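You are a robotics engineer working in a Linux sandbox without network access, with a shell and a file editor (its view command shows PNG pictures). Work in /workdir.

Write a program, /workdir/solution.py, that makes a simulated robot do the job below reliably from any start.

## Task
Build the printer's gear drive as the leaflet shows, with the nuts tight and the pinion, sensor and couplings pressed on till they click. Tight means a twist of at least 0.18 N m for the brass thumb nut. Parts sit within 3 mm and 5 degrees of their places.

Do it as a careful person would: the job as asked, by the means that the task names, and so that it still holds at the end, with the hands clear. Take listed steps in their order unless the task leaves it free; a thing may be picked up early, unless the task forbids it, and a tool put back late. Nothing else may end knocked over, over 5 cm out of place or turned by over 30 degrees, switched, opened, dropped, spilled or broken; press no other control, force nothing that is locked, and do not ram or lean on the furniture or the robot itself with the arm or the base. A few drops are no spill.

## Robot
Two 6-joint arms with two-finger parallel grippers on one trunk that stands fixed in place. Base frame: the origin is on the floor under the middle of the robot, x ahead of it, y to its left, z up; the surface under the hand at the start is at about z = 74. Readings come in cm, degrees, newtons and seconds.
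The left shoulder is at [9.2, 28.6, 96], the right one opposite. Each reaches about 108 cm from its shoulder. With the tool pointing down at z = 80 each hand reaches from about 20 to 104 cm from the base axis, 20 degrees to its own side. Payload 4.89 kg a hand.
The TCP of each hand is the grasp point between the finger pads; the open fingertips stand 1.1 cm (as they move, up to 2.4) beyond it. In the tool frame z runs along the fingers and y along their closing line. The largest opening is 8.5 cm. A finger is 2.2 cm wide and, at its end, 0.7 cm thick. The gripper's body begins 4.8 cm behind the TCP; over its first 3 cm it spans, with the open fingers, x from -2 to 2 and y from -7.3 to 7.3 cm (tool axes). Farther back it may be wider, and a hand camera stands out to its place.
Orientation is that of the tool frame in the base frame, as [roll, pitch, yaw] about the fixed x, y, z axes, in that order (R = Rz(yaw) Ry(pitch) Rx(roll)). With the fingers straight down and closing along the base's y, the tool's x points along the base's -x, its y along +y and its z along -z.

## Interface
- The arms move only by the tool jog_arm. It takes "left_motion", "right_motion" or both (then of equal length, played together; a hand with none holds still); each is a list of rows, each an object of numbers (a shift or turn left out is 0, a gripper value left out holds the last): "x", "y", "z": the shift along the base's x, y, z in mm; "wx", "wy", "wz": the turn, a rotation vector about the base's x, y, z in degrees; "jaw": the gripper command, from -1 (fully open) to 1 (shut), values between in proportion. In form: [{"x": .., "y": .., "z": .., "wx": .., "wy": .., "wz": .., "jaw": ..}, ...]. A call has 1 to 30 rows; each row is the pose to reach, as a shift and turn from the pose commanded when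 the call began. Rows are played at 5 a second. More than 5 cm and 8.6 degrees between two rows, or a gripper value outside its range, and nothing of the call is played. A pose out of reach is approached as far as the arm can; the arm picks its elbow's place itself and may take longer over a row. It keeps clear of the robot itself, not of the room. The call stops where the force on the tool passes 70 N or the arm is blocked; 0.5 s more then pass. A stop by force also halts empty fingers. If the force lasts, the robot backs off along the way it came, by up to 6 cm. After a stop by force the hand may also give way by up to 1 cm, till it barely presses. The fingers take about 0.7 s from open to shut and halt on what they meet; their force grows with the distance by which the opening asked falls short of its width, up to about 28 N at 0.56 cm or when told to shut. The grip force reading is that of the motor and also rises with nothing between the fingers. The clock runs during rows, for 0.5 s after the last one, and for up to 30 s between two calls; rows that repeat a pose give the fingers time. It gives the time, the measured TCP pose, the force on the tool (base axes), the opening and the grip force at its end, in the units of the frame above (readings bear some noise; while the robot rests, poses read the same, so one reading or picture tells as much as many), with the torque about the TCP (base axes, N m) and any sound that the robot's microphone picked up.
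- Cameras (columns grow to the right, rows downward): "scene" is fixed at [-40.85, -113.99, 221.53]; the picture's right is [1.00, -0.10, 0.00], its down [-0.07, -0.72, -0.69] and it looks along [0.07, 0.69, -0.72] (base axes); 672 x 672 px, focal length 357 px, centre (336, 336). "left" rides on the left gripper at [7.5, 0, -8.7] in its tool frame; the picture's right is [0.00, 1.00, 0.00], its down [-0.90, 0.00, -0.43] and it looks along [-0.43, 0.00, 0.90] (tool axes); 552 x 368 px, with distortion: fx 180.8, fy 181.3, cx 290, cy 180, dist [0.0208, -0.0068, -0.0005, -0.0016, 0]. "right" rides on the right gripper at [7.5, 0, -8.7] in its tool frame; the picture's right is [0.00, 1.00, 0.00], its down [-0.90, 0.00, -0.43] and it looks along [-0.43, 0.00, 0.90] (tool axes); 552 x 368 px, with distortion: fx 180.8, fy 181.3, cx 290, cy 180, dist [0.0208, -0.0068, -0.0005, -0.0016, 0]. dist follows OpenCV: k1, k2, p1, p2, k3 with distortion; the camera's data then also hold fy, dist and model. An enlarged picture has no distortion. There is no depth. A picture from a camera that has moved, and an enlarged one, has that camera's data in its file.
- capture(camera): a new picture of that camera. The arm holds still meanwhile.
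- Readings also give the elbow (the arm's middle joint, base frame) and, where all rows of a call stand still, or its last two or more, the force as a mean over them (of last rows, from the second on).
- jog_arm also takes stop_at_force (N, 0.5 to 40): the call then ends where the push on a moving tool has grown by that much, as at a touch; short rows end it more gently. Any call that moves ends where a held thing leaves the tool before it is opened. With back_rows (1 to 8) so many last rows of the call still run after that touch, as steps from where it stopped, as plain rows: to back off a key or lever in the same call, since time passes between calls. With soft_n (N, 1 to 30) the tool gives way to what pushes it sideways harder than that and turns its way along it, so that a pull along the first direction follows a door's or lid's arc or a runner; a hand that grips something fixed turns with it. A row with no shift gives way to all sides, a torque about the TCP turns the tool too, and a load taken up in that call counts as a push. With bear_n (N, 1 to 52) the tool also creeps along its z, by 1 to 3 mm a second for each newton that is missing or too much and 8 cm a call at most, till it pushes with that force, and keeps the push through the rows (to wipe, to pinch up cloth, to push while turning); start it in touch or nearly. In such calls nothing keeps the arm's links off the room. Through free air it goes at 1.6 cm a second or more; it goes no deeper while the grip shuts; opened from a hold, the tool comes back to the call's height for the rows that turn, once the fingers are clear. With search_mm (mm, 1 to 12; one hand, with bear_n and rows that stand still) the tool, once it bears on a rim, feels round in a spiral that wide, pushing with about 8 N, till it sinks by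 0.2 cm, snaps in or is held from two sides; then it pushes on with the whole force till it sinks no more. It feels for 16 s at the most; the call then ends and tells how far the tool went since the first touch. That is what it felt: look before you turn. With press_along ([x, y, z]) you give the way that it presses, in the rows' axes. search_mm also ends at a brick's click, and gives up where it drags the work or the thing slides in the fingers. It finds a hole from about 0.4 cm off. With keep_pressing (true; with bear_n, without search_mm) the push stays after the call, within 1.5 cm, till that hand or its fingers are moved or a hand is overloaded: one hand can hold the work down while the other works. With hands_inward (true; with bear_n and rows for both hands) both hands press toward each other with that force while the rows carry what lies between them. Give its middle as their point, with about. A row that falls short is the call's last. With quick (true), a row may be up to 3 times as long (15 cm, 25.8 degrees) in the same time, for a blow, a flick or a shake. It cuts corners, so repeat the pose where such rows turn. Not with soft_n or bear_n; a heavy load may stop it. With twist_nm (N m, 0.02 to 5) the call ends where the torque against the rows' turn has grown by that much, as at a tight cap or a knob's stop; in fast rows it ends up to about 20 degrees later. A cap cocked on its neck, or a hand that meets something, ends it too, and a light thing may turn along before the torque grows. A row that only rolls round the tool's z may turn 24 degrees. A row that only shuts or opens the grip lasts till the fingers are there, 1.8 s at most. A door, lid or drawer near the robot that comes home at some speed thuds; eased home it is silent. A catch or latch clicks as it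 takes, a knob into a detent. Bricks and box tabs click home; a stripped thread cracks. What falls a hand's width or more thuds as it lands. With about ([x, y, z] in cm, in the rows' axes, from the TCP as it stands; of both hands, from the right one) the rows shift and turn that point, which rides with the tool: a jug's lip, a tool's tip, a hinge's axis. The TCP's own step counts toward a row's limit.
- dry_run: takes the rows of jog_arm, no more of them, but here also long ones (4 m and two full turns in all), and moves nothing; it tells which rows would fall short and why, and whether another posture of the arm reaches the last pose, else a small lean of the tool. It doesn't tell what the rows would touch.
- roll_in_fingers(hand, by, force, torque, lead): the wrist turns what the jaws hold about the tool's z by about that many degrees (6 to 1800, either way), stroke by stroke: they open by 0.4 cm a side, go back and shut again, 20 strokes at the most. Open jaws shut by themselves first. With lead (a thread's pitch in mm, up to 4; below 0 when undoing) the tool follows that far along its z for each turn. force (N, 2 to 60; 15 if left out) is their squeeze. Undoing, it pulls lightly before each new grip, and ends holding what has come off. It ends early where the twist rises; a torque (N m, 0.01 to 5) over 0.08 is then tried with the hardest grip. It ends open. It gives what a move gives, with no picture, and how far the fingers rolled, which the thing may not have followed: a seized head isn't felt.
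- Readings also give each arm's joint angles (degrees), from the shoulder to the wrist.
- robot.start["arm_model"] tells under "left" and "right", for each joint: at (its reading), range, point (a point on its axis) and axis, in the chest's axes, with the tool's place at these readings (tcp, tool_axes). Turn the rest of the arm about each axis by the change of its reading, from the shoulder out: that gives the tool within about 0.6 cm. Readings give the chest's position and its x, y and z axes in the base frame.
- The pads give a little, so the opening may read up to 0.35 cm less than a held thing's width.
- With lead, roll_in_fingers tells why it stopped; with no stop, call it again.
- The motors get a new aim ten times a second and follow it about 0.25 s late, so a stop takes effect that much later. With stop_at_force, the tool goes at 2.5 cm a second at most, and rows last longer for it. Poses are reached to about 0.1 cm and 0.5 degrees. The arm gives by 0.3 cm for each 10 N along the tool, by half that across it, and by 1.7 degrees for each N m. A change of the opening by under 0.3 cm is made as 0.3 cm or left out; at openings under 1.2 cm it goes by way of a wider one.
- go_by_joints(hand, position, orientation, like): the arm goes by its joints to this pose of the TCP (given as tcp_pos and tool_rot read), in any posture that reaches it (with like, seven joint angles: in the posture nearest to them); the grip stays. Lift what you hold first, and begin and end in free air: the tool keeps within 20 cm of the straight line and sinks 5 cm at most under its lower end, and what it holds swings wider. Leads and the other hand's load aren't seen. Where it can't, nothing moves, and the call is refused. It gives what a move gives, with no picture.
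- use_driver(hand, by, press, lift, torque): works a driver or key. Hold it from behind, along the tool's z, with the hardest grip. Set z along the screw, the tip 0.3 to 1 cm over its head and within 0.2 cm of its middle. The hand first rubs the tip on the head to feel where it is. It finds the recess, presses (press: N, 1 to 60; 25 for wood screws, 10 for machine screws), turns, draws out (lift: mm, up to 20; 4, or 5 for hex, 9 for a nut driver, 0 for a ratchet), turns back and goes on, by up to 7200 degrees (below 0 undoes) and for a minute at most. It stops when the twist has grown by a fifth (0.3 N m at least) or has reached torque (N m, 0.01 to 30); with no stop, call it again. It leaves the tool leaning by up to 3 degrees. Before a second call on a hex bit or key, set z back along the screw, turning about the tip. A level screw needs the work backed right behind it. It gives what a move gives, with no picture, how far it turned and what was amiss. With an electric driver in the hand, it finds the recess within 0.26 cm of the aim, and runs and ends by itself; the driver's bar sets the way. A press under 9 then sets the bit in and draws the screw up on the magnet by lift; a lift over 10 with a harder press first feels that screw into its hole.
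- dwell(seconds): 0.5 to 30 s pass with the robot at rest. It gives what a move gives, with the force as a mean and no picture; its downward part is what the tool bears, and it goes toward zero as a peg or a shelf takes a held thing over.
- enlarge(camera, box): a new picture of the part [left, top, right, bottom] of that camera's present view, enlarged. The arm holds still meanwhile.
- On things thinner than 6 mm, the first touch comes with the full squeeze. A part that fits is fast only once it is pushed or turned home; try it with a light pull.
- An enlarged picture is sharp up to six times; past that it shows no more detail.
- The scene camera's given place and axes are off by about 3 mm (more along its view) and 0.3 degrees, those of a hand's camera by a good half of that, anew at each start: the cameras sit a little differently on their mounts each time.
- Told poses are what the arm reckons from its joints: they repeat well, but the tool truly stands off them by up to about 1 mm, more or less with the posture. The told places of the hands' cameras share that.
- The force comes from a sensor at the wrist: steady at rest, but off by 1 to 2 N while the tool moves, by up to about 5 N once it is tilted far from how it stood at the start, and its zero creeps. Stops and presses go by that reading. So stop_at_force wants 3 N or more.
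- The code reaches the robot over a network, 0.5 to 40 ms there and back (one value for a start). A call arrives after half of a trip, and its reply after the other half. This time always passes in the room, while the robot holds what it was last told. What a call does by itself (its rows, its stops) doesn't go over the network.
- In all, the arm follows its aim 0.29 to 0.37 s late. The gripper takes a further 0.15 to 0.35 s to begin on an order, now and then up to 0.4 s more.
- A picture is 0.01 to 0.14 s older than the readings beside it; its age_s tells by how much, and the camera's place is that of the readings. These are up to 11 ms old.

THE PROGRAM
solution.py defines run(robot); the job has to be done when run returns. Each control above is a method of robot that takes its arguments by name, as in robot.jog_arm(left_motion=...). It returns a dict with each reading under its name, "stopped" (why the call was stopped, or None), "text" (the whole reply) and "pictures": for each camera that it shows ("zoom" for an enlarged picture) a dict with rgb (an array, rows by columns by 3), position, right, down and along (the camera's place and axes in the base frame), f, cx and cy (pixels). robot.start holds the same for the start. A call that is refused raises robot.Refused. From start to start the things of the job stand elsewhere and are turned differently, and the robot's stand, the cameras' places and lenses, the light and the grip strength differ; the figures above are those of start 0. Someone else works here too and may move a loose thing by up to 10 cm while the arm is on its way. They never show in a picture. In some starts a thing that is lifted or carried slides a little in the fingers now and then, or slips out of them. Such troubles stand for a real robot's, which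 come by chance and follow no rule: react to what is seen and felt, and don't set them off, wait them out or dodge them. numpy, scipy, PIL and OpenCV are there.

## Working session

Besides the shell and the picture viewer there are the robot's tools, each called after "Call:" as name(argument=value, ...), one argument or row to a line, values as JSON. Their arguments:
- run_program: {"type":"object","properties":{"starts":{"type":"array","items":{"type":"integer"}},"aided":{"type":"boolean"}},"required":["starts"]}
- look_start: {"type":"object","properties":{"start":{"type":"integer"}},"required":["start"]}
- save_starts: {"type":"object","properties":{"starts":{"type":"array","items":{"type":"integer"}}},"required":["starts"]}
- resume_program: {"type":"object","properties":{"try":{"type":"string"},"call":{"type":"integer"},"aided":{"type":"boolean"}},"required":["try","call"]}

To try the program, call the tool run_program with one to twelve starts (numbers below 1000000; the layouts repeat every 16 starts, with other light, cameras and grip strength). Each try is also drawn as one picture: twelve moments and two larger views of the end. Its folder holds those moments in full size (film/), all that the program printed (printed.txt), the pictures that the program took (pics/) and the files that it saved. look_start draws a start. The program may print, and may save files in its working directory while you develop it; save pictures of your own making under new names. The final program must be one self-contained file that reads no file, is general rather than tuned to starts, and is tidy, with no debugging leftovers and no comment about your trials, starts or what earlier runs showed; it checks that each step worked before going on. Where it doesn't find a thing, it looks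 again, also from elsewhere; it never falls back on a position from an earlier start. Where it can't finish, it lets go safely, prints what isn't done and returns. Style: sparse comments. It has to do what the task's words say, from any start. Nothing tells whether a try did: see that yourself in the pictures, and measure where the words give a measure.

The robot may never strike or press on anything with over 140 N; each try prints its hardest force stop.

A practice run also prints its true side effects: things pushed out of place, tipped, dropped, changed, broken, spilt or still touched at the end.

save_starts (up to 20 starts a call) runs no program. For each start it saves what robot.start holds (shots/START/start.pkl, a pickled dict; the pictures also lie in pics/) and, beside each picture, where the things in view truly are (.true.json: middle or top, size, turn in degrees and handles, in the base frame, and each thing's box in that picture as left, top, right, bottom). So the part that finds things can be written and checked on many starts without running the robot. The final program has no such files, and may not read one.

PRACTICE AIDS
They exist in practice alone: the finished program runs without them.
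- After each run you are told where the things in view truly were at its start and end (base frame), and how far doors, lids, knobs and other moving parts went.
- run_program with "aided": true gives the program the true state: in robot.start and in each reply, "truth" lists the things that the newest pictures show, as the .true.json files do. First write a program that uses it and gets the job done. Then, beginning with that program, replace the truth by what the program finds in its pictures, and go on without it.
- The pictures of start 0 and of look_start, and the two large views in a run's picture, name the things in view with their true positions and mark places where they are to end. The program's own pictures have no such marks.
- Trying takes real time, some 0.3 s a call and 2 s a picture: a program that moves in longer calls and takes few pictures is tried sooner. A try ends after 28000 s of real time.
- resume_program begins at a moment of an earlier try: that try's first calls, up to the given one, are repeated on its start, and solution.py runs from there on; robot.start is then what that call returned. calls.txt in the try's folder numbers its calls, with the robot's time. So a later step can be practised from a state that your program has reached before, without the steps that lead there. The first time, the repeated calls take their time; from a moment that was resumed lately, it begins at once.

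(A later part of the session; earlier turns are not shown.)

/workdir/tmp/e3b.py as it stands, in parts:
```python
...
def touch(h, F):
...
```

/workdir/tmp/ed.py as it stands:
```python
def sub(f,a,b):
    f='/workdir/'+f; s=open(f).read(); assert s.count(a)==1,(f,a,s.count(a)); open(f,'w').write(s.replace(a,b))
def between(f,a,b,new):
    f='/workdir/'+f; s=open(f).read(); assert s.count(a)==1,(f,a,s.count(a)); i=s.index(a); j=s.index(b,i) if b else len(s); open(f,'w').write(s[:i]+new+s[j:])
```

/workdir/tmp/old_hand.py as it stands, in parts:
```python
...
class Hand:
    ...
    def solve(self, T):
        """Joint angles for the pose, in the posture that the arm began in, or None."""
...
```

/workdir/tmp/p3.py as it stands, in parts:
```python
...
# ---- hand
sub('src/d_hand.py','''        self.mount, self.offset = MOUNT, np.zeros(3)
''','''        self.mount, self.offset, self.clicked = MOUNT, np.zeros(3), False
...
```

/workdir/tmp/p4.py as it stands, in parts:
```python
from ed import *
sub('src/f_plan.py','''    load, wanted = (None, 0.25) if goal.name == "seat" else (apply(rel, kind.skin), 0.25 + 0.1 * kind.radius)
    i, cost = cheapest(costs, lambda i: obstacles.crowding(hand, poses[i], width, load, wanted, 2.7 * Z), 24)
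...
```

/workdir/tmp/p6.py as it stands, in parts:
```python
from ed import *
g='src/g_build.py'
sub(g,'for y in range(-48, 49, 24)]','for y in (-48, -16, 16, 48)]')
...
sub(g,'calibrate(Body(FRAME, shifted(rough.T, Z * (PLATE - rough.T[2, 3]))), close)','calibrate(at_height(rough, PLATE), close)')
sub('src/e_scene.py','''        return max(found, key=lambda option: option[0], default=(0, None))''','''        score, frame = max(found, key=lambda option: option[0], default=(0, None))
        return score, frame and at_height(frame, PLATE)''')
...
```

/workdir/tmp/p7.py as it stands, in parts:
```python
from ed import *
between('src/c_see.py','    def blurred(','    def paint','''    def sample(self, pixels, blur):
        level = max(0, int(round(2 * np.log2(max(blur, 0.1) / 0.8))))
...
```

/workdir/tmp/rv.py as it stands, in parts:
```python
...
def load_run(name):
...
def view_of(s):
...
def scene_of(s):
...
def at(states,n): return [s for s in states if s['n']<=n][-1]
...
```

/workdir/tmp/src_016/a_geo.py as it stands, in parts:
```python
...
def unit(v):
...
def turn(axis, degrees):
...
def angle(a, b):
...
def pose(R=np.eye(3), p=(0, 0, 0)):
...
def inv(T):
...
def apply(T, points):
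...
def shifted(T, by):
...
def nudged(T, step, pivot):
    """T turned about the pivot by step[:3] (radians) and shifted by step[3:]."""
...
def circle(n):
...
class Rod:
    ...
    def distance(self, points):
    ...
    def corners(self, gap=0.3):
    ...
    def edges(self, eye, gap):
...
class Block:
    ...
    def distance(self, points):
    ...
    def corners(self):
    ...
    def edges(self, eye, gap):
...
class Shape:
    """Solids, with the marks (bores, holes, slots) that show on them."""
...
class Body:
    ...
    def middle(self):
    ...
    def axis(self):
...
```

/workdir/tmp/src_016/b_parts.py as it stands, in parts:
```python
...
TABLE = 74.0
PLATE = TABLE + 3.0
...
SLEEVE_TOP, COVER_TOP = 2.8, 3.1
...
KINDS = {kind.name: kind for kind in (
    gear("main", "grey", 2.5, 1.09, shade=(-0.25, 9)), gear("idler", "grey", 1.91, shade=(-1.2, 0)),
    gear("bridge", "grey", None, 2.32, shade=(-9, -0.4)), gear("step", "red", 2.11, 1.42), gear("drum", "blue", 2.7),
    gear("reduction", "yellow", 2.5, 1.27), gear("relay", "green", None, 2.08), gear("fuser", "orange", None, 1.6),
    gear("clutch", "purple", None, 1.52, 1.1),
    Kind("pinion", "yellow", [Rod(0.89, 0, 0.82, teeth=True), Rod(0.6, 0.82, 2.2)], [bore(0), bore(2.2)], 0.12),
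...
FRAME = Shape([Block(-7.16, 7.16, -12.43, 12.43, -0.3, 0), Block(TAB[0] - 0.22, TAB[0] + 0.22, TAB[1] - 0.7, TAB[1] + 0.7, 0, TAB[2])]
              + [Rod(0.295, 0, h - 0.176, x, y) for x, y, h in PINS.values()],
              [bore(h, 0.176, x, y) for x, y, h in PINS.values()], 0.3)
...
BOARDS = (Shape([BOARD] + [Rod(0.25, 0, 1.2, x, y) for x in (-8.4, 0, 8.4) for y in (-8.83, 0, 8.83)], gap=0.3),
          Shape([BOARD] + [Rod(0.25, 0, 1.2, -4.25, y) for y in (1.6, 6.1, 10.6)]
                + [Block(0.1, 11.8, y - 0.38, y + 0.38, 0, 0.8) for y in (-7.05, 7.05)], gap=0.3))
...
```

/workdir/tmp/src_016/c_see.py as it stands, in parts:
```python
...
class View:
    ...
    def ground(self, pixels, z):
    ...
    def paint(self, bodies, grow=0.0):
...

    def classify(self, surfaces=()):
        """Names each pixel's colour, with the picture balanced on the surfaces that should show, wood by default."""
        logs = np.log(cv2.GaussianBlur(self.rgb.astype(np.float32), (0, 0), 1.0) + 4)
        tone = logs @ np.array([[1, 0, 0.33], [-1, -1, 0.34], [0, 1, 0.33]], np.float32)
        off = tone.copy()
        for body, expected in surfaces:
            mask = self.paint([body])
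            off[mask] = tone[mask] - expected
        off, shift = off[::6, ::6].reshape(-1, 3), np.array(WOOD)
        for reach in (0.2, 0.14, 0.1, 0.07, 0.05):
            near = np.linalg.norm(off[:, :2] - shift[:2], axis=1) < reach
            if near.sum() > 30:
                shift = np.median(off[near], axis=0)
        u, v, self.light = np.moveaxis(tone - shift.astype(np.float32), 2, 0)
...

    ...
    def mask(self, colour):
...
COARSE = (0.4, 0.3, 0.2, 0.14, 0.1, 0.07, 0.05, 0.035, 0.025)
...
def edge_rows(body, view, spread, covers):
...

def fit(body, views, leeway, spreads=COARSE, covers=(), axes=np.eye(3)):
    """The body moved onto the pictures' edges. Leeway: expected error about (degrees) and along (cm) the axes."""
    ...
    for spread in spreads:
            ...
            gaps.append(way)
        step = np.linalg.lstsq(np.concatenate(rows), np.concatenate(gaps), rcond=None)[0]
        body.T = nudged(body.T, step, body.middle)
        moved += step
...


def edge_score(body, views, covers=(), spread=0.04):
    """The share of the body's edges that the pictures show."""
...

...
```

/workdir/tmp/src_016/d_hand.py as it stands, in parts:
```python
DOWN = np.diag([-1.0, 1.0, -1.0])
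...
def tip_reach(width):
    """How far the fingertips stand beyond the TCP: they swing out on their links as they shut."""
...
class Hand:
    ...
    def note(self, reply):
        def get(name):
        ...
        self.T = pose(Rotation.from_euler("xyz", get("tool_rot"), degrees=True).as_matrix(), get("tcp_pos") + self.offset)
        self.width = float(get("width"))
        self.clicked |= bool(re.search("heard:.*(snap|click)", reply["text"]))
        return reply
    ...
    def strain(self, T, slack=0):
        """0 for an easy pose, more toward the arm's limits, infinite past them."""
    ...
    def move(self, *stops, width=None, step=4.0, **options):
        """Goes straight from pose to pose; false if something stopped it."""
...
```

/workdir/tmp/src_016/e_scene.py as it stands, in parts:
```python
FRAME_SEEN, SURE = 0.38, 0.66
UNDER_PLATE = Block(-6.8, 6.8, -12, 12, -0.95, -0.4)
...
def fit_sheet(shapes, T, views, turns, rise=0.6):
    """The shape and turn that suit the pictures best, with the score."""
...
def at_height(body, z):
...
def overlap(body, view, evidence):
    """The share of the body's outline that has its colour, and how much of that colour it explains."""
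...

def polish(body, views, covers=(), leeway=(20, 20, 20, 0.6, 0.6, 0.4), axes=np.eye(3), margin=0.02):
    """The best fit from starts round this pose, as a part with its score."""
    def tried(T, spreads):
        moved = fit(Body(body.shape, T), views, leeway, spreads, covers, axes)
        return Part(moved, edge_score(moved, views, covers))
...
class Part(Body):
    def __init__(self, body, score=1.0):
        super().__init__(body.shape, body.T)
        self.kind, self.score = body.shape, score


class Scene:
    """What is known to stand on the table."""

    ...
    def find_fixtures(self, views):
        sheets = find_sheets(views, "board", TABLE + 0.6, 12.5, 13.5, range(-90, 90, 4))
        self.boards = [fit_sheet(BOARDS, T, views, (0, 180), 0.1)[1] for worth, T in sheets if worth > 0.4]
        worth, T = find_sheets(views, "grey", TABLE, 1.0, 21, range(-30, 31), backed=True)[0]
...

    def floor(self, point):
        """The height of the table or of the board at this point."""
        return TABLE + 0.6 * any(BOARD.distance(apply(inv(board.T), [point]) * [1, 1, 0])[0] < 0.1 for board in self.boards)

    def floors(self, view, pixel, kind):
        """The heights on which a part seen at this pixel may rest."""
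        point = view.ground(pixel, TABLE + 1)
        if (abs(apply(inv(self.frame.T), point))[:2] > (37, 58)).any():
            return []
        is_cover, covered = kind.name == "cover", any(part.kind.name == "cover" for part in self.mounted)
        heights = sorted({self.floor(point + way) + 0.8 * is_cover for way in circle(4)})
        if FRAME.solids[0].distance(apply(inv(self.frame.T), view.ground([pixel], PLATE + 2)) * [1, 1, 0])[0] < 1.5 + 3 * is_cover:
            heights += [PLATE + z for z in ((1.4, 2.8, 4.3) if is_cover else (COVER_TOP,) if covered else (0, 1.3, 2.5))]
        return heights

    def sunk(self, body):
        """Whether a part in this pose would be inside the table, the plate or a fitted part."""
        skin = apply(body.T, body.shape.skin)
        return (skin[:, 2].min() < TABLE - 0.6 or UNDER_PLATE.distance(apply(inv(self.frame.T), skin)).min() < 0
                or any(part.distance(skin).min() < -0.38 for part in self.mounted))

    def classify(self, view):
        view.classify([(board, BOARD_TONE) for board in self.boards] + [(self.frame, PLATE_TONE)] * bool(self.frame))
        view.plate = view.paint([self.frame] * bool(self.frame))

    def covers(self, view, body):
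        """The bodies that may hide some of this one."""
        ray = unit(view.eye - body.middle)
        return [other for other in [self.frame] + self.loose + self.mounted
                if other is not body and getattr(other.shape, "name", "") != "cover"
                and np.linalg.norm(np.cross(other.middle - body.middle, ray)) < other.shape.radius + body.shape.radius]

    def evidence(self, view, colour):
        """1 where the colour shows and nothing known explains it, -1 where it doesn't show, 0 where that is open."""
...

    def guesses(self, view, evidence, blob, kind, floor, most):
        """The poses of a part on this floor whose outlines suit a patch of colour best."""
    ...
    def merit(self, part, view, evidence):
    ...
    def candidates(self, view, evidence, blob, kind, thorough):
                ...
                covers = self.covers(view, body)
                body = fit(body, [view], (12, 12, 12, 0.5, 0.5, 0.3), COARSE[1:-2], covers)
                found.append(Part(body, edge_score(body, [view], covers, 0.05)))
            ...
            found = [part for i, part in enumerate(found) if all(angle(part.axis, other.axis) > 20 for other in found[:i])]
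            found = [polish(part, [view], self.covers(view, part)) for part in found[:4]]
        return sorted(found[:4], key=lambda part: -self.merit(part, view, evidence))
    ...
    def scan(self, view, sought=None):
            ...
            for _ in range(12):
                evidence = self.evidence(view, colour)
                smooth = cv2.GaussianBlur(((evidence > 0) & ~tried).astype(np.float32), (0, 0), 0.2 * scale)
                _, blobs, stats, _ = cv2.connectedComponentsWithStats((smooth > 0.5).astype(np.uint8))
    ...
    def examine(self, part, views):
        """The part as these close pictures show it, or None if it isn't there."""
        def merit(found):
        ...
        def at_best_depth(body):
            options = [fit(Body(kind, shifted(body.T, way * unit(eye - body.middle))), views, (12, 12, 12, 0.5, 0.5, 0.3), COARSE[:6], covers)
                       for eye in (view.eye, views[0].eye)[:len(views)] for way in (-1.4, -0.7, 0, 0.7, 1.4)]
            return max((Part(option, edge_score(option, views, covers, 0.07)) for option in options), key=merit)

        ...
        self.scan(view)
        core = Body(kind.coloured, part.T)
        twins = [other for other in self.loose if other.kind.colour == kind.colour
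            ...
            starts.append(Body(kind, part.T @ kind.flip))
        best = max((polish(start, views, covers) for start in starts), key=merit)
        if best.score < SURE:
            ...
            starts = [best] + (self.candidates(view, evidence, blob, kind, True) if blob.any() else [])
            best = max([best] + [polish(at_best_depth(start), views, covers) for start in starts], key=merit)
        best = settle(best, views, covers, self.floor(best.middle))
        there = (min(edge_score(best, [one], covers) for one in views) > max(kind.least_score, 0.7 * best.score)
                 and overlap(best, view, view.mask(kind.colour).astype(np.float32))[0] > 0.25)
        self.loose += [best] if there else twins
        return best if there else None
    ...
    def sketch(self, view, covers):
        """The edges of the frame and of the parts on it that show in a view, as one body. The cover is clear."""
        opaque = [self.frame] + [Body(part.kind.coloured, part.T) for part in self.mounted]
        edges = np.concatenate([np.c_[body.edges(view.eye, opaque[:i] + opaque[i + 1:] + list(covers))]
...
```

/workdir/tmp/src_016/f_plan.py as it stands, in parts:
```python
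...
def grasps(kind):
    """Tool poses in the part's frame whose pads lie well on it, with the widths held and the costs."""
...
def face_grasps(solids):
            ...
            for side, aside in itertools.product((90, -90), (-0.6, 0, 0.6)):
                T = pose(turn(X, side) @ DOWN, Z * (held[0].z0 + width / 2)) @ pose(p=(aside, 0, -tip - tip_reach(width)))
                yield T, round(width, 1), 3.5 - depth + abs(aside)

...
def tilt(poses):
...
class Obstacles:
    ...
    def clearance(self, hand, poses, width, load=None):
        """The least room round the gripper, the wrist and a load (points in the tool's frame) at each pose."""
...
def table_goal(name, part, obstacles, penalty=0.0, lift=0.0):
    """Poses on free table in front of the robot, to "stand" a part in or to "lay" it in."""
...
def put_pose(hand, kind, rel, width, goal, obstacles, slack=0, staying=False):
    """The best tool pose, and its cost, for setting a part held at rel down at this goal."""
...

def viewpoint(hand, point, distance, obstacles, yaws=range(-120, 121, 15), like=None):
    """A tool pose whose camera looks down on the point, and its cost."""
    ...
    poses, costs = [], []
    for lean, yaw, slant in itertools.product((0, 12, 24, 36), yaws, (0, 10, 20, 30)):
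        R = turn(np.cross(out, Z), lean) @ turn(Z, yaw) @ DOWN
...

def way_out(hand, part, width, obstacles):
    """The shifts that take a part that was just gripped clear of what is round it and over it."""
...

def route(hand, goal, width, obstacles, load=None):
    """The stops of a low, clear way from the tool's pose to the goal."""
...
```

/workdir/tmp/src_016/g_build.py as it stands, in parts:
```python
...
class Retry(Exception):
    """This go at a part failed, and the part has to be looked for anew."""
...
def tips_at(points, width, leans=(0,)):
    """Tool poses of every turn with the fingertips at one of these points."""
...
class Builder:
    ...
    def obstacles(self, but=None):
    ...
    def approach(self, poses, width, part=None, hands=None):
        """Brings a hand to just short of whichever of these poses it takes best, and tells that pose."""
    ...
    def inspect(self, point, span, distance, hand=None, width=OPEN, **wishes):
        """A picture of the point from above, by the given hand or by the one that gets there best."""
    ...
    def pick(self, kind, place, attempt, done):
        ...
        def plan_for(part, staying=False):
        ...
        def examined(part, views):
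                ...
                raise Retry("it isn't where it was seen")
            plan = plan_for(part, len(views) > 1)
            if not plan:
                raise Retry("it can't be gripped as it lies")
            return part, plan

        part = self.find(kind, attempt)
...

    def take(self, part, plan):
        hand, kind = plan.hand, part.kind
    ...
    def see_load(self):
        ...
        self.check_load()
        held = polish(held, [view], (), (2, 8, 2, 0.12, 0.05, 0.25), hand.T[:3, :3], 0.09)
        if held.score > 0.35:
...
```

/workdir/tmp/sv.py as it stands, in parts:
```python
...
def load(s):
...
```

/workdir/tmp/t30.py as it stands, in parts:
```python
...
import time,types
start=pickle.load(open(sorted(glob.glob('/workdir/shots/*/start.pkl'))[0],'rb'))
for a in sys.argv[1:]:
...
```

View /workdir/tmp/m1.png

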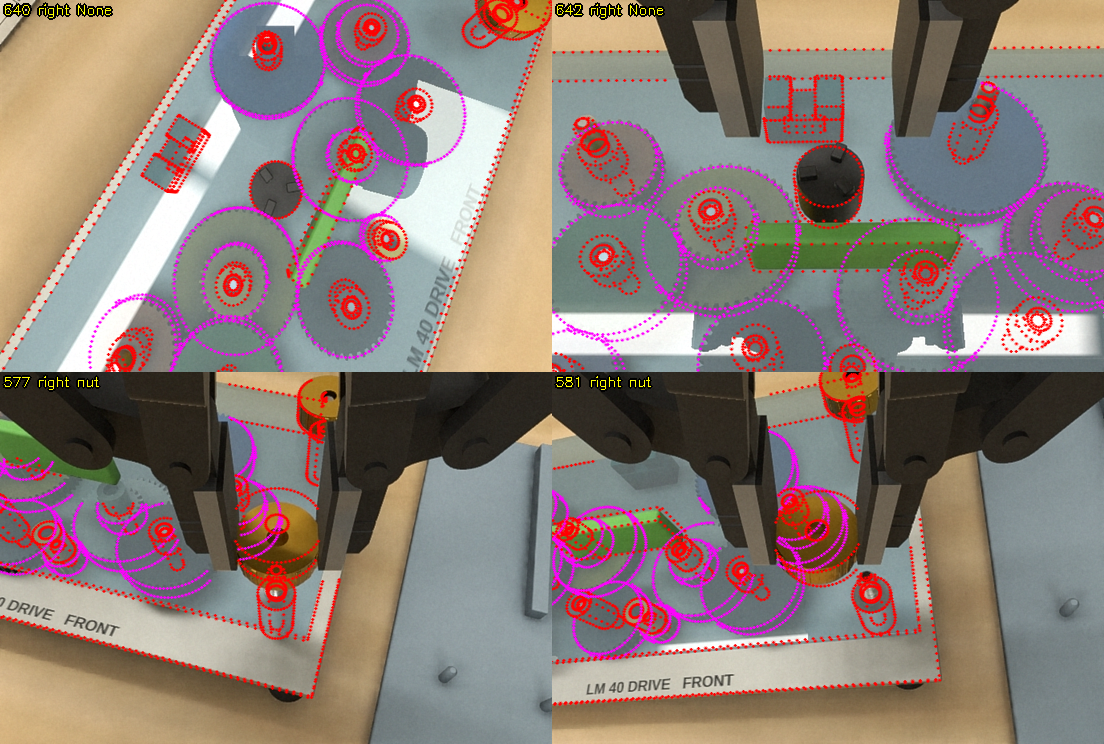

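View /workdir/tmp/m0.png

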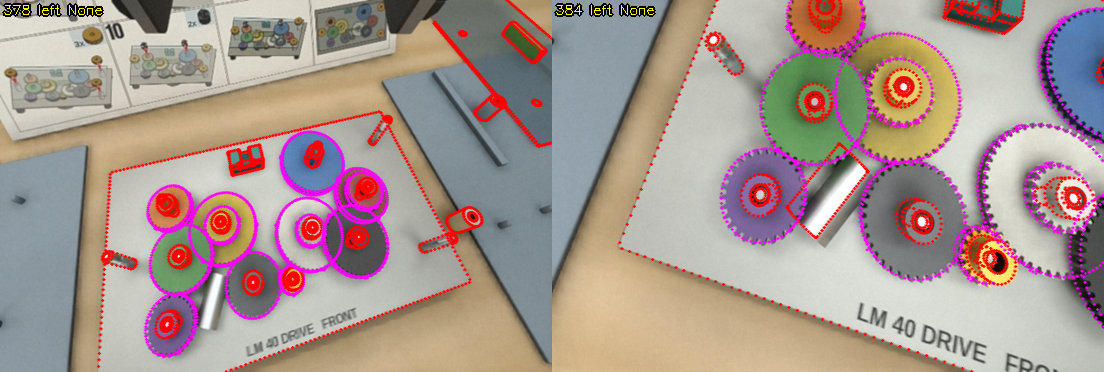

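```bash
cd /workdir/tmp && cat > t31.py <<'E'
"""why no plan: RUN kind n"""
from rv import *
import time,types,collections
start=pickle.load(open(sorted(glob.glob('/workdir/shots/*/start.pkl'))[0],'rb'))
st=load_run(sys.argv[1]); kind=KINDS[sys.argv[2]]; s=at(st,int(sys.argv[3])); sc=scene_of(s)
b=Builder(types.SimpleNamespace(start=start)); b.scene=sc; b.hand=b.left; b.hand.T=s['tool']
p=min([p for p in sc.loose if p.kind is kind],key=lambda p:np.linalg.norm(p.middle-s['point']))
p=sc.examine(p,[view_of(s)])
print([(q.kind.name,q.middle.round(1),round(q.score,2)) for q in sc.loose if np.linalg.norm(q.middle-p.middle)<12], p.axis.round(2), [x.T[:3,3].round(2) for x in sc.boards])
ob=b.obstacles(p)
holds,widths,costs=grasps(kind)
poses=((p.T@kind.spins)[:,None]@holds).reshape(-1,4,4); which=np.tile(np.arange(len(holds)),len(kind.spins))
k=tilt(poses)<62; poses,which=poses[k],which[k]
g=np.array([ob.clearance(b.left,T[None],widths[w])[0] for T,w in zip(poses,which)])
print(len(poses),(g>.06).sum(), {w:g[widths[which]==w].max().round(2) for w in set(widths[which])})
goal=table_goal('lay',p,ob,7.7)
c=collections.Counter()
for i in np.flatnonzero(g>.06):
    w=which[i]
    c[(round(float(tilt(holds[w]))),float(widths[w]),[bool(np.isfinite(h.strain(poses[i]))) for h in b.hands].__repr__(), [bool(np.isfinite(put_pose(h,kind,inv(holds[w]),widths[w],goal,ob)[1])) for h in b.hands].__repr__())]+=1
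for k in sorted(c): print(k,c[k])
E
python3 t31.py 016_start50 sleeve 570 2>&1 | cut -c1-260 | head -30; cat t22.py t27.py
```

```text
[('nut', array([ 71.6, -21. ,  75.3]), np.float64(0.89)), ('sleeve', array([ 88.9, -16. ,  74.7]), np.float64(0.52)), ('sleeve', array([ 79.5, -16.8,  74.7]), np.float64(0.63))] [-1.    0.06 -0.  ] [array([ 81.58, -31.63,  74.56]), array([81.39, 28.18, 74.63])
8342 26 {np.float64(1.4): np.float64(-0.06), np.float64(2.8): np.float64(0.72)}
(90, 2.8, '[False, True]', '[False, False]') 18
(90, 2.8, '[True, True]', '[False, False]') 8
from rv import *
st=load_run(sys.argv[1])
for ns in sys.argv[2:]:
    ss=[at(st,int(n)) for n in ns.split(',')]; vs=[view_of(s) for s in ss]; sc=scene_of(ss[-1])
    p=min(sc.loose,key=lambda p:np.linalg.norm(p.middle-ss[-1]['point'])); cov=sc.covers(vs[-1],p)
    sc.classify(vs[-1])
    a=polish(p,vs,cov); b=settle(a,vs,cov,sc.floor(a.middle))
    print(ns,p.kind.name,b.middle,round(angle(b.axis,Z),1),round(b.score,2),[round(edge_score(b,[v],cov),2) for v in vs],overlap(b,vs[-1],vs[-1].mask(p.kind.colour).astype(np.float32))[0])
    for v in vs:
        c=settle(polish(p,[v],cov),[v],cov,sc.floor(a.middle)); print('    single',c.middle,round(angle(c.axis,Z),1),round(c.score,2))
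    r=sc.examine(p,vs); print('    examine',r and (r.middle,round(angle(r.axis,Z),1),round(r.score,2)))
"""replay: RUN:kind:overview_n:review_n[:view1[:view2]]  (overview_n 0 = start from the recorded part)"""
from rv import *
import time
D=lambda p: p and f"{p.kind.name} {np.round(p.middle,2).tolist()} t{angle(p.axis,Z):.0f} s{p.score:.2f}"
ims=[]; runs={}
def crop(v,p,t): return label(draw(v,[p],2,1.25*max(2.2,min(6,p.kind.radius))),t)
for a in sys.argv[1:]:
    r,k,*ns=a.split(':'); st=runs.setdefault(r,load_run(r if '_' in r else '015_start'+r)); ns=[int(n) for n in ns]; kind=KINDS[k]; t=time.time(); out=[]
    if ns[0]:
        s0,s=at(st,ns[0]),at(st,ns[1]); v=view_of(s); sc=scene_of(s); sc.loose=[p for p in sc.loose if p.kind is not kind or kind.count>1]
        sc.track_frame(v); v.compare(view_of(s0),s0['frame']@inv(sc.frame.T)); old=list(sc.loose); sc.scan(v,kind)
        new=[p for p in sc.loose if p not in old]; out.append([D(p) for p in new]); p=max([p for p in new if p.kind is kind],key=lambda p:p.score,default=None)
        if p: ims.append(crop(v,p,f'{r} {ns[1]}'))
    else:
        s=at(st,ns[2]); sc=scene_of(s); p=min([p for p in sc.loose if p.kind is kind],key=lambda p:np.linalg.norm(p.middle-s['point']))
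    vs=[]
    for n in ns[2:]:
        if not p: break
        vs.append(view_of(at(st,n))); p=sc.examine(p,vs); out.append(D(p))
        if p: ims.append(crop(vs[-1],p,f'{r} {n}'))
    print(a,*out,f'{time.time()-t:.0f}s',sep=' | ')
if ims: sheet(ims,min(7,len(ims)),'m0.png')
```

```bash
cd /workdir/tmp && python3 - <<'E'
from ed import *
sub('src/f_plan.py','''                T = pose(turn(X, side) @ DOWN, Z * (held[0].z0 + width / 2)) @ pose(p=(aside, 0, -tip - tip_reach(width)))
                yield T, round(width, 1), 3.5 - depth + abs(aside)''',
'''                T = pose(turn(Y, side) @ DOWN @ turn(Z, 90), Z * (held[0].z0 + width / 2))
                yield T @ pose(p=(aside, 0, -tip - tip_reach(width))), round(width, 1), 3.5 - depth + abs(aside)''')
E
python3 t30.py 016_start50:sleeve:570 48:step:353 2>&1 | cut -c1-250
cat > t32.py <<'E'
"""verbose examine: RUN:kind:n1[:n2]"""
from rv import *
import dev,time
D=lambda p: p and f"{p.kind.name} {np.round(p.middle,2).tolist()} t{angle(p.axis,Z):.0f} s{p.score:.2f} low {p.corners()[:,2].min():.2f}"
_p=dev.polish
def pol(b,*a,**k):
    o=_p(b,*a,**k); print('     polish',np.round(b.middle,1),f't{angle(b.axis,Z):.0f} ->',D(o)); return o
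dev.polish=pol
_i=Scene.identify
def ide(s,v,e,b,k,so):
    o=_i(s,v,e,b,k,so); print('   identify',k[0].colour,int(b.sum()),D(o)); return o
Scene.identify=ide
_c=Scene.candidates
def can(s,v,e,b,k,th):
    o=_c(s,v,e,b,k,th); [print('      cand',D(p),f'm {s.merit(p,v,e):.0f}',np.round(overlap(p,v,e),2),s.sunk(p)) for p in o]; return o
Scene.candidates=can
for a in sys.argv[1:]:
    r,k,*ns=a.split(':'); st=load_run(r if '_' in r else '016_start'+r); kind=KINDS[k]; s=at(st,int(ns[0])); sc=scene_of(s)
    p=min([p for p in sc.loose if p.kind is kind],key=lambda p:np.linalg.norm(p.middle-s['point'])); vs=[]; print(a,D(p))
    for n in ns:
        vs.append(view_of(at(st,int(n)))); p=p and sc.examine(p,vs); print('  =>',D(p))
E
python3 t32.py 54:reduction:287 51:sensor:43 53:nut:811:813 2>&1 | cut -c1-200
```

```text
016_start50:sleeve:570 [ 79.47 -16.81  74.69] t90 s0.63 ('right', 'lay', 'cost 11.54 w 2.8 tilt 0 lean 90 face True') 0.3s
    way [[0.0, 0.0, 4.0]] 0.0s
48:step:353 [84.56  9.29 78.57] t122 s0.77 ('left', 'lay', 'cost 13.54 w 3.9 tilt 26 lean 105 face False') 0.5s
    way [[0.0, 0.0, 4.0]] 0.0s
54:reduction:287 reduction [61.79, -0.98, 76.65] t45 s0.60 low 73.93
      cand reduction [61.77, -0.53, 75.3] t2 s0.81 low 73.85 m 7196 [    0.92 13309.  ] False
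      cand reduction [61.88, -0.23, 75.89] t12 s0.44 low 74.05 m 854 [    0.87 13154.4 ] False
      cand reduction [61.57, -0.23, 75.95] t11 s0.43 low 74.17 m 813 [    0.86 13120.2 ] False
      cand reduction [61.48, -0.08, 76.4] t29 s0.46 low 74.00 m 735 [    0.87 13101.6 ] False
      cand nut [61.51, 0.25, 74.91] t15 s0.24 low 74.01 m 50 [   0.97 4830.4 ] False
      cand nut [61.36, 0.09, 74.9] t14 s0.24 low 74.01 m 48 [   0.97 4748.4 ] False
      cand nut [61.49, 0.18, 75.0] t29 s0.21 low 74.01 m 32 [   0.97 4865.4 ] False
      cand nut [61.28, -0.32, 74.99] t30 s0.20 low 74.00 m 28 [   0.97 4693.4 ] False
   identify yellow 13591 reduction [61.77, -0.53, 75.3] t2 s0.81 low 73.85
     polish [61.8 -0.5 75.3] t2 -> reduction [61.77, -0.47, 74.62] t0 s0.85 low 73.26
     polish [61.8 -1.  76.6] t45 -> reduction [61.9, -0.92, 76.63] t29 s0.48 low 74.24
     polish [61.8 -0.5 75.3] t2 -> reduction [61.77, -0.47, 74.6] t0 s0.86 low 73.24
     polish [61.8 -0.3 75.4] t161 -> reduction [62.11, -0.13, 74.7] t157 s0.75 low 73.22
     polish [61.4 -0.1 75.4] t150 -> reduction [61.44, -0.52, 75.13] t167 s0.79 low 73.68
     polish [61.2 -0.5 75.4] t136 -> reduction [61.32, -0.77, 75.19] t154 s0.76 low 73.71
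      cand reduction [61.44, -0.52, 75.13] t167 s0.79 low 73.68 m 2857 [    0.79 12852.  ] False
      cand reduction [61.32, -0.77, 75.19] t154 s0.76 low 73.71 m 2569 [    0.83 12963.8 ] False
      cand reduction [61.77, -0.47, 74.6] t0 s0.86 low 73.24 m 419 [    0.97 13417.2 ] True
      cand reduction [62.11, -0.13, 74.7] t157 s0.75 low 73.22 m 123 [    0.83 12933.8 ] True
     polish [61.8 -0.9 75.9] t27 -> reduction [61.77, -0.81, 75.83] t24 s0.50 low 73.58
     polish [61.4 -0.5 75.1] t166 -> reduction [61.49, -0.6, 75.12] t168 s0.79 low 73.68
     polish [61.3 -0.8 75.2] t153 -> reduction [61.34, -0.82, 75.12] t154 s0.76 low 73.65
     polish [61.8 -0.5 75.2] t1 -> reduction [61.77, -0.47, 74.55] t0 s0.85 low 73.20
     polish [62.1 -0.1 75.4] t154 -> reduction [61.96, -0.1, 74.12] t161 s0.79 low 72.65
  => reduction [61.49, -0.6, 75.12] t168 s0.79 low 73.68
51:sensor:43 sensor [77.61, -44.54, 75.11] t1 s0.62 low 73.99
      cand sensor [77.53, -44.9, 74.62] t89 s0.67 low 73.97 m 1208 [   0.95 4432.4 ] False
      cand sensor [77.58, -44.78, 74.94] t106 s0.67 low 74.05 m 1110 [   0.9 4608.6] False
      cand sensor [77.57, -44.76, 75.49] t106 s0.60 low 74.56 m 787 [   0.85 4594.4 ] False
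      cand sensor [77.52, -44.87, 75.2] t90 s0.55 low 74.54 m 681 [   0.93 4583.6 ] False
   identify teal 4679 sensor [77.53, -44.9, 74.62] t89 s0.67 low 73.97
     polish [ 77.5 -44.9  74.6] t89 -> sensor [77.53, -44.91, 74.16] t89 s0.69 low 73.52
     polish [ 77.6 -44.5  75.1] t1 -> sensor [77.72, -44.68, 75.14] t5 s0.58 low 73.91
     polish [ 77.6 -44.5  75.1] t179 -> sensor [77.62, -44.57, 75.6] t177 s0.61 low 74.42
  => sensor [77.54, -44.91, 74.16] t90 s0.62 low 73.56
53:nut:811:813 nut [72.18, -3.51, 74.75] t4 s0.91 low 73.95
      cand nut [72.19, -3.53, 74.66] t1 s0.77 low 73.90 m 2162 [   0.93 4672.8 ] False
      cand nut [72.21, -3.53, 74.69] t180 s0.80 low 73.93 m 1879 [   0.96 4641.8 ] False
      cand nut [72.29, -3.66, 74.8] t14 s0.72 low 73.90 m 1336 [   0.89 4642.  ] False
      cand nut [72.35, -3.54, 74.81] t14 s0.68 low 73.92 m 1146 [   0.89 4644.2 ] False
   identify yellow 4789 nut [72.19, -3.53, 74.66] t1 s0.77 low 73.90
     polish [72.2 -3.5 74.7] t1 -> nut [72.25, -3.49, 74.31] t5 s0.89 low 73.51
     polish [72.2 -3.5 74.7] t4 -> nut [72.18, -3.53, 74.06] t3 s0.89 low 73.27
     polish [72.2 -3.5 74.7] t176 -> nut [72.21, -3.53, 74.66] t180 s0.79 low 73.91
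  => nut [72.22, -3.53, 74.27] t0 s0.89 low 73.52
      cand nut [72.28, -3.55, 74.68] t180 s0.79 low 73.92 m 3285 [   0.96 8261.6 ] False
      cand nut [72.02, -3.55, 74.82] t20 s0.60 low 73.88 m 1326 [   0.94 8260.2 ] False
      cand nut [72.1, -3.54, 74.63] t0 s0.53 low 73.88 m 1277 [   0.93 8377.6 ] False
      cand nut [71.95, -3.55, 74.86] t16 s0.50 low 73.94 m 765 [   0.93 8216.2 ] False
   identify yellow 8312 nut [72.28, -3.55, 74.68] t180 s0.79 low 73.92
     polish [72.3 -3.5 74.7] t180 -> nut [72.21, -3.54, 74.79] t179 s0.75 low 74.03
     polish [72.2 -3.5 74.3] t0 -> nut [72.21, -3.55, 74.3] t1 s0.74 low 73.53
     polish [72.2 -3.5 74.3] t180 -> nut [72.21, -3.55, 74.79] t179 s0.76 low 74.02
  => nut [72.22, -3.54, 74.29] t0 s0.73 low 73.54
```

```bash
cd /workdir/tmp && python3 - <<'E'
from ed import *
between('src/c_see.py','def fit(body, views','def edge_score','''def solve(rows, gaps):
    return np.linalg.lstsq(np.concatenate(rows), np.concatenate(gaps), rcond=None)[0]


def fit(body, views, leeway, spreads=COARSE, covers=(), axes=np.eye(3), floor=0.0):
    """The body moved onto the pictures' edges. Leeway: expected error about (degrees) and along (cm) the axes."""
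    stiff = np.kron(np.eye(2), axes.T) / np.r_[np.radians(leeway[:3]), leeway[3:]][:, None]
    body, moved = Body(body.shape, body.T), np.zeros(6)
    for spread in spreads:
        rows, gaps = [stiff], [-stiff @ moved]
        for view in views:
            points, across, way = edge_rows(body, view, spread, covers)
            rows.append(np.c_[np.cross(points - body.middle, across), across])
            gaps.append(way)
        step = solve(rows, gaps)
        sink = floor - 0.12 - apply(nudged(body.T, step, body.middle), body.shape.corners)[:, 2].min()
        if sink > 0:
            step = solve(rows + [[[0, 0, 0, 0, 0, 300]]], gaps + [[300 * (step[5] + sink)]])
        body.T = nudged(body.T, step, body.middle)
        moved += step
    return body


''')
sub('src/c_see.py','''        step = np.linalg.lstsq(np.concatenate(rows), np.concatenate(gaps), rcond=None)[0]
        frame.T''','''        step = solve(rows, gaps)
        frame.T''')
f='src/e_scene.py'
sub(f,'''def polish(body, views, covers=(), leeway=(20, 20, 20, 0.6, 0.6, 0.4), axes=np.eye(3), margin=0.02):''',
'''def polish(body, views, covers=(), floor=0.0, leeway=(20, 20, 20, 0.6, 0.6, 0.4), axes=np.eye(3), margin=0.02):''')
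sub(f,"moved = fit(Body(body.shape, T), views, leeway, spreads, covers, axes)","moved = fit(Body(body.shape, T), views, leeway, spreads, covers, axes, floor)")
sub('src/g_build.py',"held = polish(held, [view], (), (2, 8, 2, 0.12, 0.05, 0.25), hand.T[:3, :3], 0.09)","held = polish(held, [view], leeway=(2, 8, 2, 0.12, 0.05, 0.25), axes=hand.T[:3, :3], margin=0.09)")
sub(f,"self.boards = [fit_sheet(BOARDS, T, views, (0, 180), 0.1)[1] for worth, T in sheets if worth > 0.4]",
"self.boards = [at_height(fit_sheet(BOARDS, T, views, (0, 180), 0.1)[1], TABLE + 0.6) for worth, T in sheets if worth > 0.4]")
between(f,'    def floor(self, point):','    def classify','''    def floor(self, point):
        """The height of the table, board, plate or cover under this point."""
        heights = [TABLE]
        for body in self.boards + [self.frame] + [part for part in self.loose + self.mounted if part.kind.name == "cover"]:
            slab = body.shape.solids[0]
            x, y, z = apply(inv(body.T), point) - slab.middle
            if abs(x) < slab.half[0] + 0.1 and abs(y) < slab.half[1] + 0.1 and z > 0:
                heights.append(point[2] - z + slab.half[2])
        return max(heights)

    def bed(self, body):
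        """The lowest floor that a body may touch."""
        return min(self.floor(body.middle + way * body.shape.radius) for way in circle(6))

    def floors(self, view, pixel, kind):
        """The heights on which a part seen at this pixel may rest."""
        point = view.ground(pixel, TABLE + 1) + 1.5 * Z
        if (abs(apply(inv(self.frame.T), point))[:2] > (37, 58)).any():
            return []
        is_cover, covered = kind.name == "cover", any(part.kind.name == "cover" for part in self.mounted)
        heights = sorted({round(self.floor(point + way), 1) + 0.8 * is_cover for way in circle(4)})
        if FRAME.solids[0].distance(apply(inv(self.frame.T), view.ground([pixel], PLATE + 2)) * [1, 1, 0])[0] < 1.5 + 3 * is_cover:
            heights += [PLATE + z for z in ((1.4, 2.8, 4.3) if is_cover else (COVER_TOP,) if covered else (0, 0.9, 1.8, 2.7))]
        return heights

    def sunk(self, body):
        """Whether a part in this pose would be inside the plate or a fitted part."""
        points = apply(body.T, np.r_[body.shape.skin, [body.shape.centre]])
        return (UNDER_PLATE.distance(apply(inv(self.frame.T), points)).min() < 0
                or any(part.distance(points).min() < -0.38 for part in self.mounted))

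''')
sub(f,'''        return [other for other in [self.frame] + self.loose + self.mounted
                if other is not body and getattr(other.shape, "name", "") != "cover"
                and np.linalg.norm(np.cross(other.middle - body.middle, ray)) < other.shape.radius + body.shape.radius]''',
'''        others = [self.frame] + [part.opaque() for part in self.loose + self.mounted if part is not body]
        return [other for other in others if np.linalg.norm(np.cross(other.middle - body.middle, ray)) < other.shape.radius + body.shape.radius]''')
sub(f,'''        self.kind, self.score = body.shape, score
''','''        self.kind, self.score = body.shape, score

    def opaque(self):
        return Body(self.kind.coloured, self.T)
''')
sub(f,"opaque = [self.frame] + [Body(part.kind.coloured, part.T) for part in self.mounted]","opaque = [self.frame] + [part.opaque() for part in self.mounted]")
sub(f,"core = Body(kind.coloured, part.T)","core = part.opaque()")
between(f,'    def evidence(self','    def guesses','''    def evidence(self, view, colour, on_cover=True):
        """1 where the colour shows and nothing known explains it, -1 where it doesn't show, 0 where that is open."""
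        parts, grey = self.loose + self.mounted, colour == "grey"
        solid = [part.opaque() for part in parts]
        alike = [part for part in parts if part.kind.colour == colour]
        shows, other = view.mask(colour), view.paint(view.covers + [self.leaflet] * bool(self.leaflet), 0.2)
        value = np.where(shows, 1.0, -1.0).astype(np.float32)
        value[view.paint(solid + [self.frame] * grey) & ~shows] = 0
        value[other | view.paint((solid if on_cover else parts) + [self.frame] if grey else alike, 0.2)] = 0
        if grey:
            pins = Body(Shape(FRAME.solids[1:]), self.frame.T)
            bare = view.plate & shows & ~other & ~view.paint(solid + [pins], 0.15)
            value[bare] = np.where(view.light[bare] < -0.2, 1, -0.15)
        known = [part.opaque() for part in self.loose] + [part for part in self.mounted if part.kind.count > 1]
        value[view.changed & shows & ~view.paint(view.covers + known, 0.2)] = 1
        return value

''')
sub(f,'''                evidence = self.evidence(view, colour)
                smooth''','''                evidence = self.evidence(view, colour, bool(sought) and sought.colour == colour)
                smooth''')
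sub(f,"body = fit(body, [view], (12, 12, 12, 0.5, 0.5, 0.3), COARSE[1:-2], covers)","body = fit(body, [view], (12, 12, 12, 0.5, 0.5, 0.3), COARSE[1:-2], covers, floor=self.bed(body))")
sub(f,"found = [polish(part, [view], self.covers(view, part)) for part in found[:4]]","found = [polish(part, [view], self.covers(view, part), self.bed(part)) for part in found[:4]]")
sub(f,'''            options = [fit(Body(kind, shifted(body.T, way * unit(eye - body.middle))), views, (12, 12, 12, 0.5, 0.5, 0.3), COARSE[:6], covers)
                       for eye in (view.eye, views[0].eye)[:len(views)] for way in (-1.4, -0.7, 0, 0.7, 1.4)]
''','''            options = [Body(kind, shifted(body.T, way * unit(eye - body.middle)))
                       for eye in (view.eye, views[0].eye)[:len(views)] for way in (-1.4, -0.7, 0, 0.7, 1.4)]
            options = [fit(option, views, (12, 12, 12, 0.5, 0.5, 0.3), COARSE[:6], covers, floor=self.bed(body)) for option in options]
''')
sub(f,"best = max((polish(start, views, covers) for start in starts), key=merit)","best = max((polish(start, views, covers, self.bed(start)) for start in starts), key=merit)")
sub(f,"best = max([best] + [polish(at_best_depth(start), views, covers) for start in starts], key=merit)","best = max([best] + [polish(at_best_depth(start), views, covers, self.bed(start)) for start in starts], key=merit)")
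E
python3 t32.py 54:reduction:287 51:sensor:43 53:nut:811:813 56:coupling:640:642 52:sleeve:502:505 2>&1 | cut -c1-200 | grep -v "cand"
```

```text
54:reduction:287 reduction [61.79, -0.98, 76.65] t45 s0.60 low 73.93
   identify yellow 13591 reduction [61.77, -0.53, 75.33] t2 s0.81 low 73.88
     polish [61.8 -0.5 75.3] t2 -> reduction [61.76, -0.55, 75.36] t3 s0.82 low 73.88
     polish [61.8 -1.  76.6] t45 -> reduction [61.9, -0.92, 76.63] t29 s0.48 low 74.24
  => reduction [61.76, -0.55, 75.36] t3 s0.82 low 73.88
51:sensor:43 sensor [77.61, -44.54, 75.11] t1 s0.62 low 73.99
   identify teal 4679 sensor [77.53, -44.9, 74.62] t89 s0.67 low 73.97
     polish [ 77.5 -44.9  74.6] t89 -> sensor [77.58, -44.85, 74.64] t94 s0.68 low 73.92
     polish [ 77.6 -44.5  75.1] t1 -> sensor [77.72, -44.67, 75.14] t6 s0.58 low 73.90
     polish [ 77.6 -44.5  75.1] t179 -> sensor [77.62, -44.57, 75.6] t177 s0.61 low 74.42
  => sensor [77.54, -44.89, 74.6] t90 s0.60 low 74.00
53:nut:811:813 nut [72.18, -3.51, 74.75] t4 s0.91 low 73.95
   identify yellow 4789 nut [72.19, -3.53, 74.66] t1 s0.77 low 73.90
     polish [72.2 -3.5 74.7] t1 -> nut [72.16, -3.52, 74.67] t3 s0.76 low 73.88
     polish [72.2 -3.5 74.7] t4 -> nut [72.23, -3.51, 74.68] t4 s0.76 low 73.88
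     polish [72.2 -3.5 74.7] t176 -> nut [72.21, -3.53, 74.66] t180 s0.79 low 73.91
  => nut [72.2, -3.53, 74.75] t0 s0.73 low 74.00
   identify yellow 8312 nut [72.28, -3.55, 74.68] t180 s0.79 low 73.92
     polish [72.3 -3.5 74.7] t180 -> nut [72.21, -3.54, 74.79] t179 s0.75 low 74.03
     polish [72.2 -3.5 74.7] t0 -> nut [72.4, -3.54, 74.8] t17 s0.61 low 73.88
     polish [72.2 -3.5 74.7] t180 -> nut [72.21, -3.54, 74.8] t179 s0.76 low 74.03
  => nut [72.23, -3.54, 74.75] t180 s0.75 low 74.00
56:coupling:640:642 coupling [82.42, -5.57, 80.93] t1 s0.85 low 80.06
   identify grey 1762 coupling [82.4, -5.56, 80.94] t0 s0.94 low 80.09
     polish [82.4 -5.6 80.9] t0 -> coupling [82.4, -5.56, 80.93] t0 s0.94 low 80.07
     polish [82.4 -5.6 80.9] t1 -> coupling [82.4, -5.56, 80.92] t1 s0.94 low 80.05
     polish [82.4 -5.6 80.9] t179 -> coupling [82.44, -5.57, 80.87] t177 s0.69 low 79.99
  => coupling [82.4, -5.56, 80.96] t0 s0.94 low 80.11
     polish [82.4 -5.6 81. ] t0 -> coupling [82.41, -5.61, 81.01] t1 s0.83 low 80.14
     polish [82.4 -5.6 81. ] t180 -> coupling [82.38, -5.61, 80.85] t179 s0.60 low 79.99
  => None
52:sleeve:502:505 sleeve [81.22, -14.75, 75.57] t82 s0.50 low 74.68
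   identify grey 1060 sleeve [81.18, -14.34, 76.0] t1 s0.82 low 74.60
     polish [ 81.2 -14.3  76. ] t1 -> sleeve [81.18, -14.34, 76.0] t1 s0.82 low 74.60
     polish [ 81.2 -14.7  75.6] t82 -> sleeve [81.44, -15.25, 75.47] t102 s0.58 low 74.51
  => sleeve [81.16, -14.33, 76.03] t0 s0.80 low 74.63
     polish [ 81.2 -14.3  76. ] t0 -> sleeve [81.18, -14.35, 75.98] t1 s0.87 low 74.58
  => None
```

```bash
cd /workdir/tmp && python3 - <<'E'
from ed import *
f='src/e_scene.py'
between(f,'        there = (min(edge_score','        self.loose += [best] if there','''        least = min(edge_score(best, [one], covers) for one in views)
        coloured = overlap(best, view, view.mask(kind.colour).astype(np.float32))[0] > 0.25
        fitted = any(other.kind is kind and np.linalg.norm(other.middle - best.middle) < 1 for other in self.mounted)
        there = least > max(kind.least_score if coloured else SURE, 0.7 * best.score) and not fitted
''')
f='src/f_plan.py'
sub(f,"def viewpoint(hand, point, distance, obstacles, yaws=range(-120, 121, 15), like=None):","def viewpoint(hand, point, distance, obstacles, yaws=range(-120, 121, 15), slants=(0, 10, 20, 30), like=None):")
sub(f,"itertools.product((0, 12, 24, 36), yaws, (0, 10, 20, 30))","itertools.product((0, 12, 24, 36), yaws, slants)")
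between(f,'def way_out(','def route(','''def hindrance(hand, part, width, obstacles, way):
    """How much the gripper and a part that moves with it would rub on other things along these shifts."""
    steps = np.concatenate([np.linspace(a, b, int(np.linalg.norm(b - a) / 0.3) + 2)[1:] for a, b in zip([0 * Z] + way, way)])
    poses = np.array([shifted(hand.T, step) for step in steps])
    room = obstacles.clearance(hand, poses, width, apply(inv(hand.T) @ part.T, part.kind.skin))
    return np.maximum(0.1 - room, 0).sum() + 0.004 * len(steps)


def way_out(hand, part, width, obstacles):
    """The shifts that take a part that was just gripped clear of what is round it and over it."""
    if hindrance(hand, part, width, obstacles, [4 * Z]) < 0.2:
        return [4 * Z]
    ways = [[4 * way] for way in [Z, -hand.T[:3, 2], part.axis, -part.axis, *unit(Z + circle(8))] if way[2] > 0.3]
    ways += [[slide + 0.15 * Z, slide + 4 * Z] for far in (0.8, 2, 3.5) for slide in far * circle(12)]
    return min(ways, key=lambda way: hindrance(hand, part, width, obstacles, way))


def way_to_open(hand, part, obstacles):
    """The slide that takes a part to where the fingers have more room."""
    def cost(slide):
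        room = obstacles.distance(part.middle + slide + 0.5 * Z + circle(12) * (part.kind.radius + 0.5), 0.5)
        return hindrance(hand, part, 0, obstacles, [0.15 * Z, slide + 0.15 * Z]) - 3 * room.mean() + 0.5 * np.random.random()

    return min(3 * circle(24), key=cost)


''')
f='src/g_build.py'
sub(f,'''            plan = plan_for(part, len(views) > 1)
            if not plan:
                raise Retry("it can't be gripped as it lies")
            return part, plan
''','''            if plan := plan_for(part, len(views) > 1):
                return part, plan
            if len(views) == 1:
                return examined(part, views + [self.inspect(part.middle, span, max(18, span), self.hand, slants=(35, 45))])
            self.drag(part)
            raise Retry("it can't be gripped as it lies")
''')
sub(f,'''    def take(self, part, plan):''','''    def drag(self, part):
        """Draws a part into the open, with the shut fingertips on its top."""
        skin = apply(part.T, part.kind.skin)
        top = skin[skin[:, 2] > skin[:, 2].max() - 0.15].mean(0)
        T = self.approach(tips_at([top, *(top + 0.4 * circle(6))], 0, (0, 12)), 0, part)
        hand = self.hand
        hand.move(shifted(T, 0.8 * Z), step=1.5)
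        hand.move(shifted(T, -0.8 * Z), step=0.15, stop_at_force=3)
        slide, T = way_to_open(hand, part, self.obstacles(part)), shifted(hand.T, -0.1 * Z)
        hand.move(T)
        hand.move(shifted(T, slide), step=0.4, stop_at_force=6)
        hand.move(shifted(hand.T, 4 * Z), step=1.5)

    def take(self, part, plan):''')
sub('src/d_hand.py','''        self.width = float(get("width"))
''','''        self.width, self.force = float(get("width")), get("force")
''')
E
python3 t32.py 56:coupling:640:642 52:sleeve:502:505 2>&1 | cut -c1-200 | grep  "=>"; python3 t27.py 016_start52:sleeve:441:456:458:460 016_start52:sleeve:547:561 016_start58:sleeve:344:360 016_start55:sleeve:362:378:380 016_start59:nut:416:430:432 016_start50:sleeve:551:585 2>&1 | cut -c1-400
```

```text
  => coupling [82.4, -5.56, 80.96] t0 s0.94 low 80.11
  => coupling [82.43, -5.61, 80.96] t0 s0.79 low 80.11
  => sleeve [81.16, -14.33, 76.03] t0 s0.80 low 74.63
  => sleeve [81.16, -14.34, 76.03] t0 s0.86 low 74.63
016_start52:sleeve:441:456:458:460 | [] | 12s
016_start52:sleeve:547:561 | ['sleeve [82.04, -16.05, 76.8] t2 s0.73'] | 2s
016_start58:sleeve:344:360 | ['sleeve [90.12, -24.41, 77.11] t1 s0.80'] | 0s
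016_start55:sleeve:362:378:380 | ['sleeve [78.43, 8.88, 77.67] t88 s0.61'] | sleeve [78.81, 9.52, 77.7] t90 s0.68 | 9s
016_start59:nut:416:430:432 | ['nut [77.57, -8.06, 75.33] t1 s0.82'] | None | 1s
016_start50:sleeve:551:585 | [] | 4s
```

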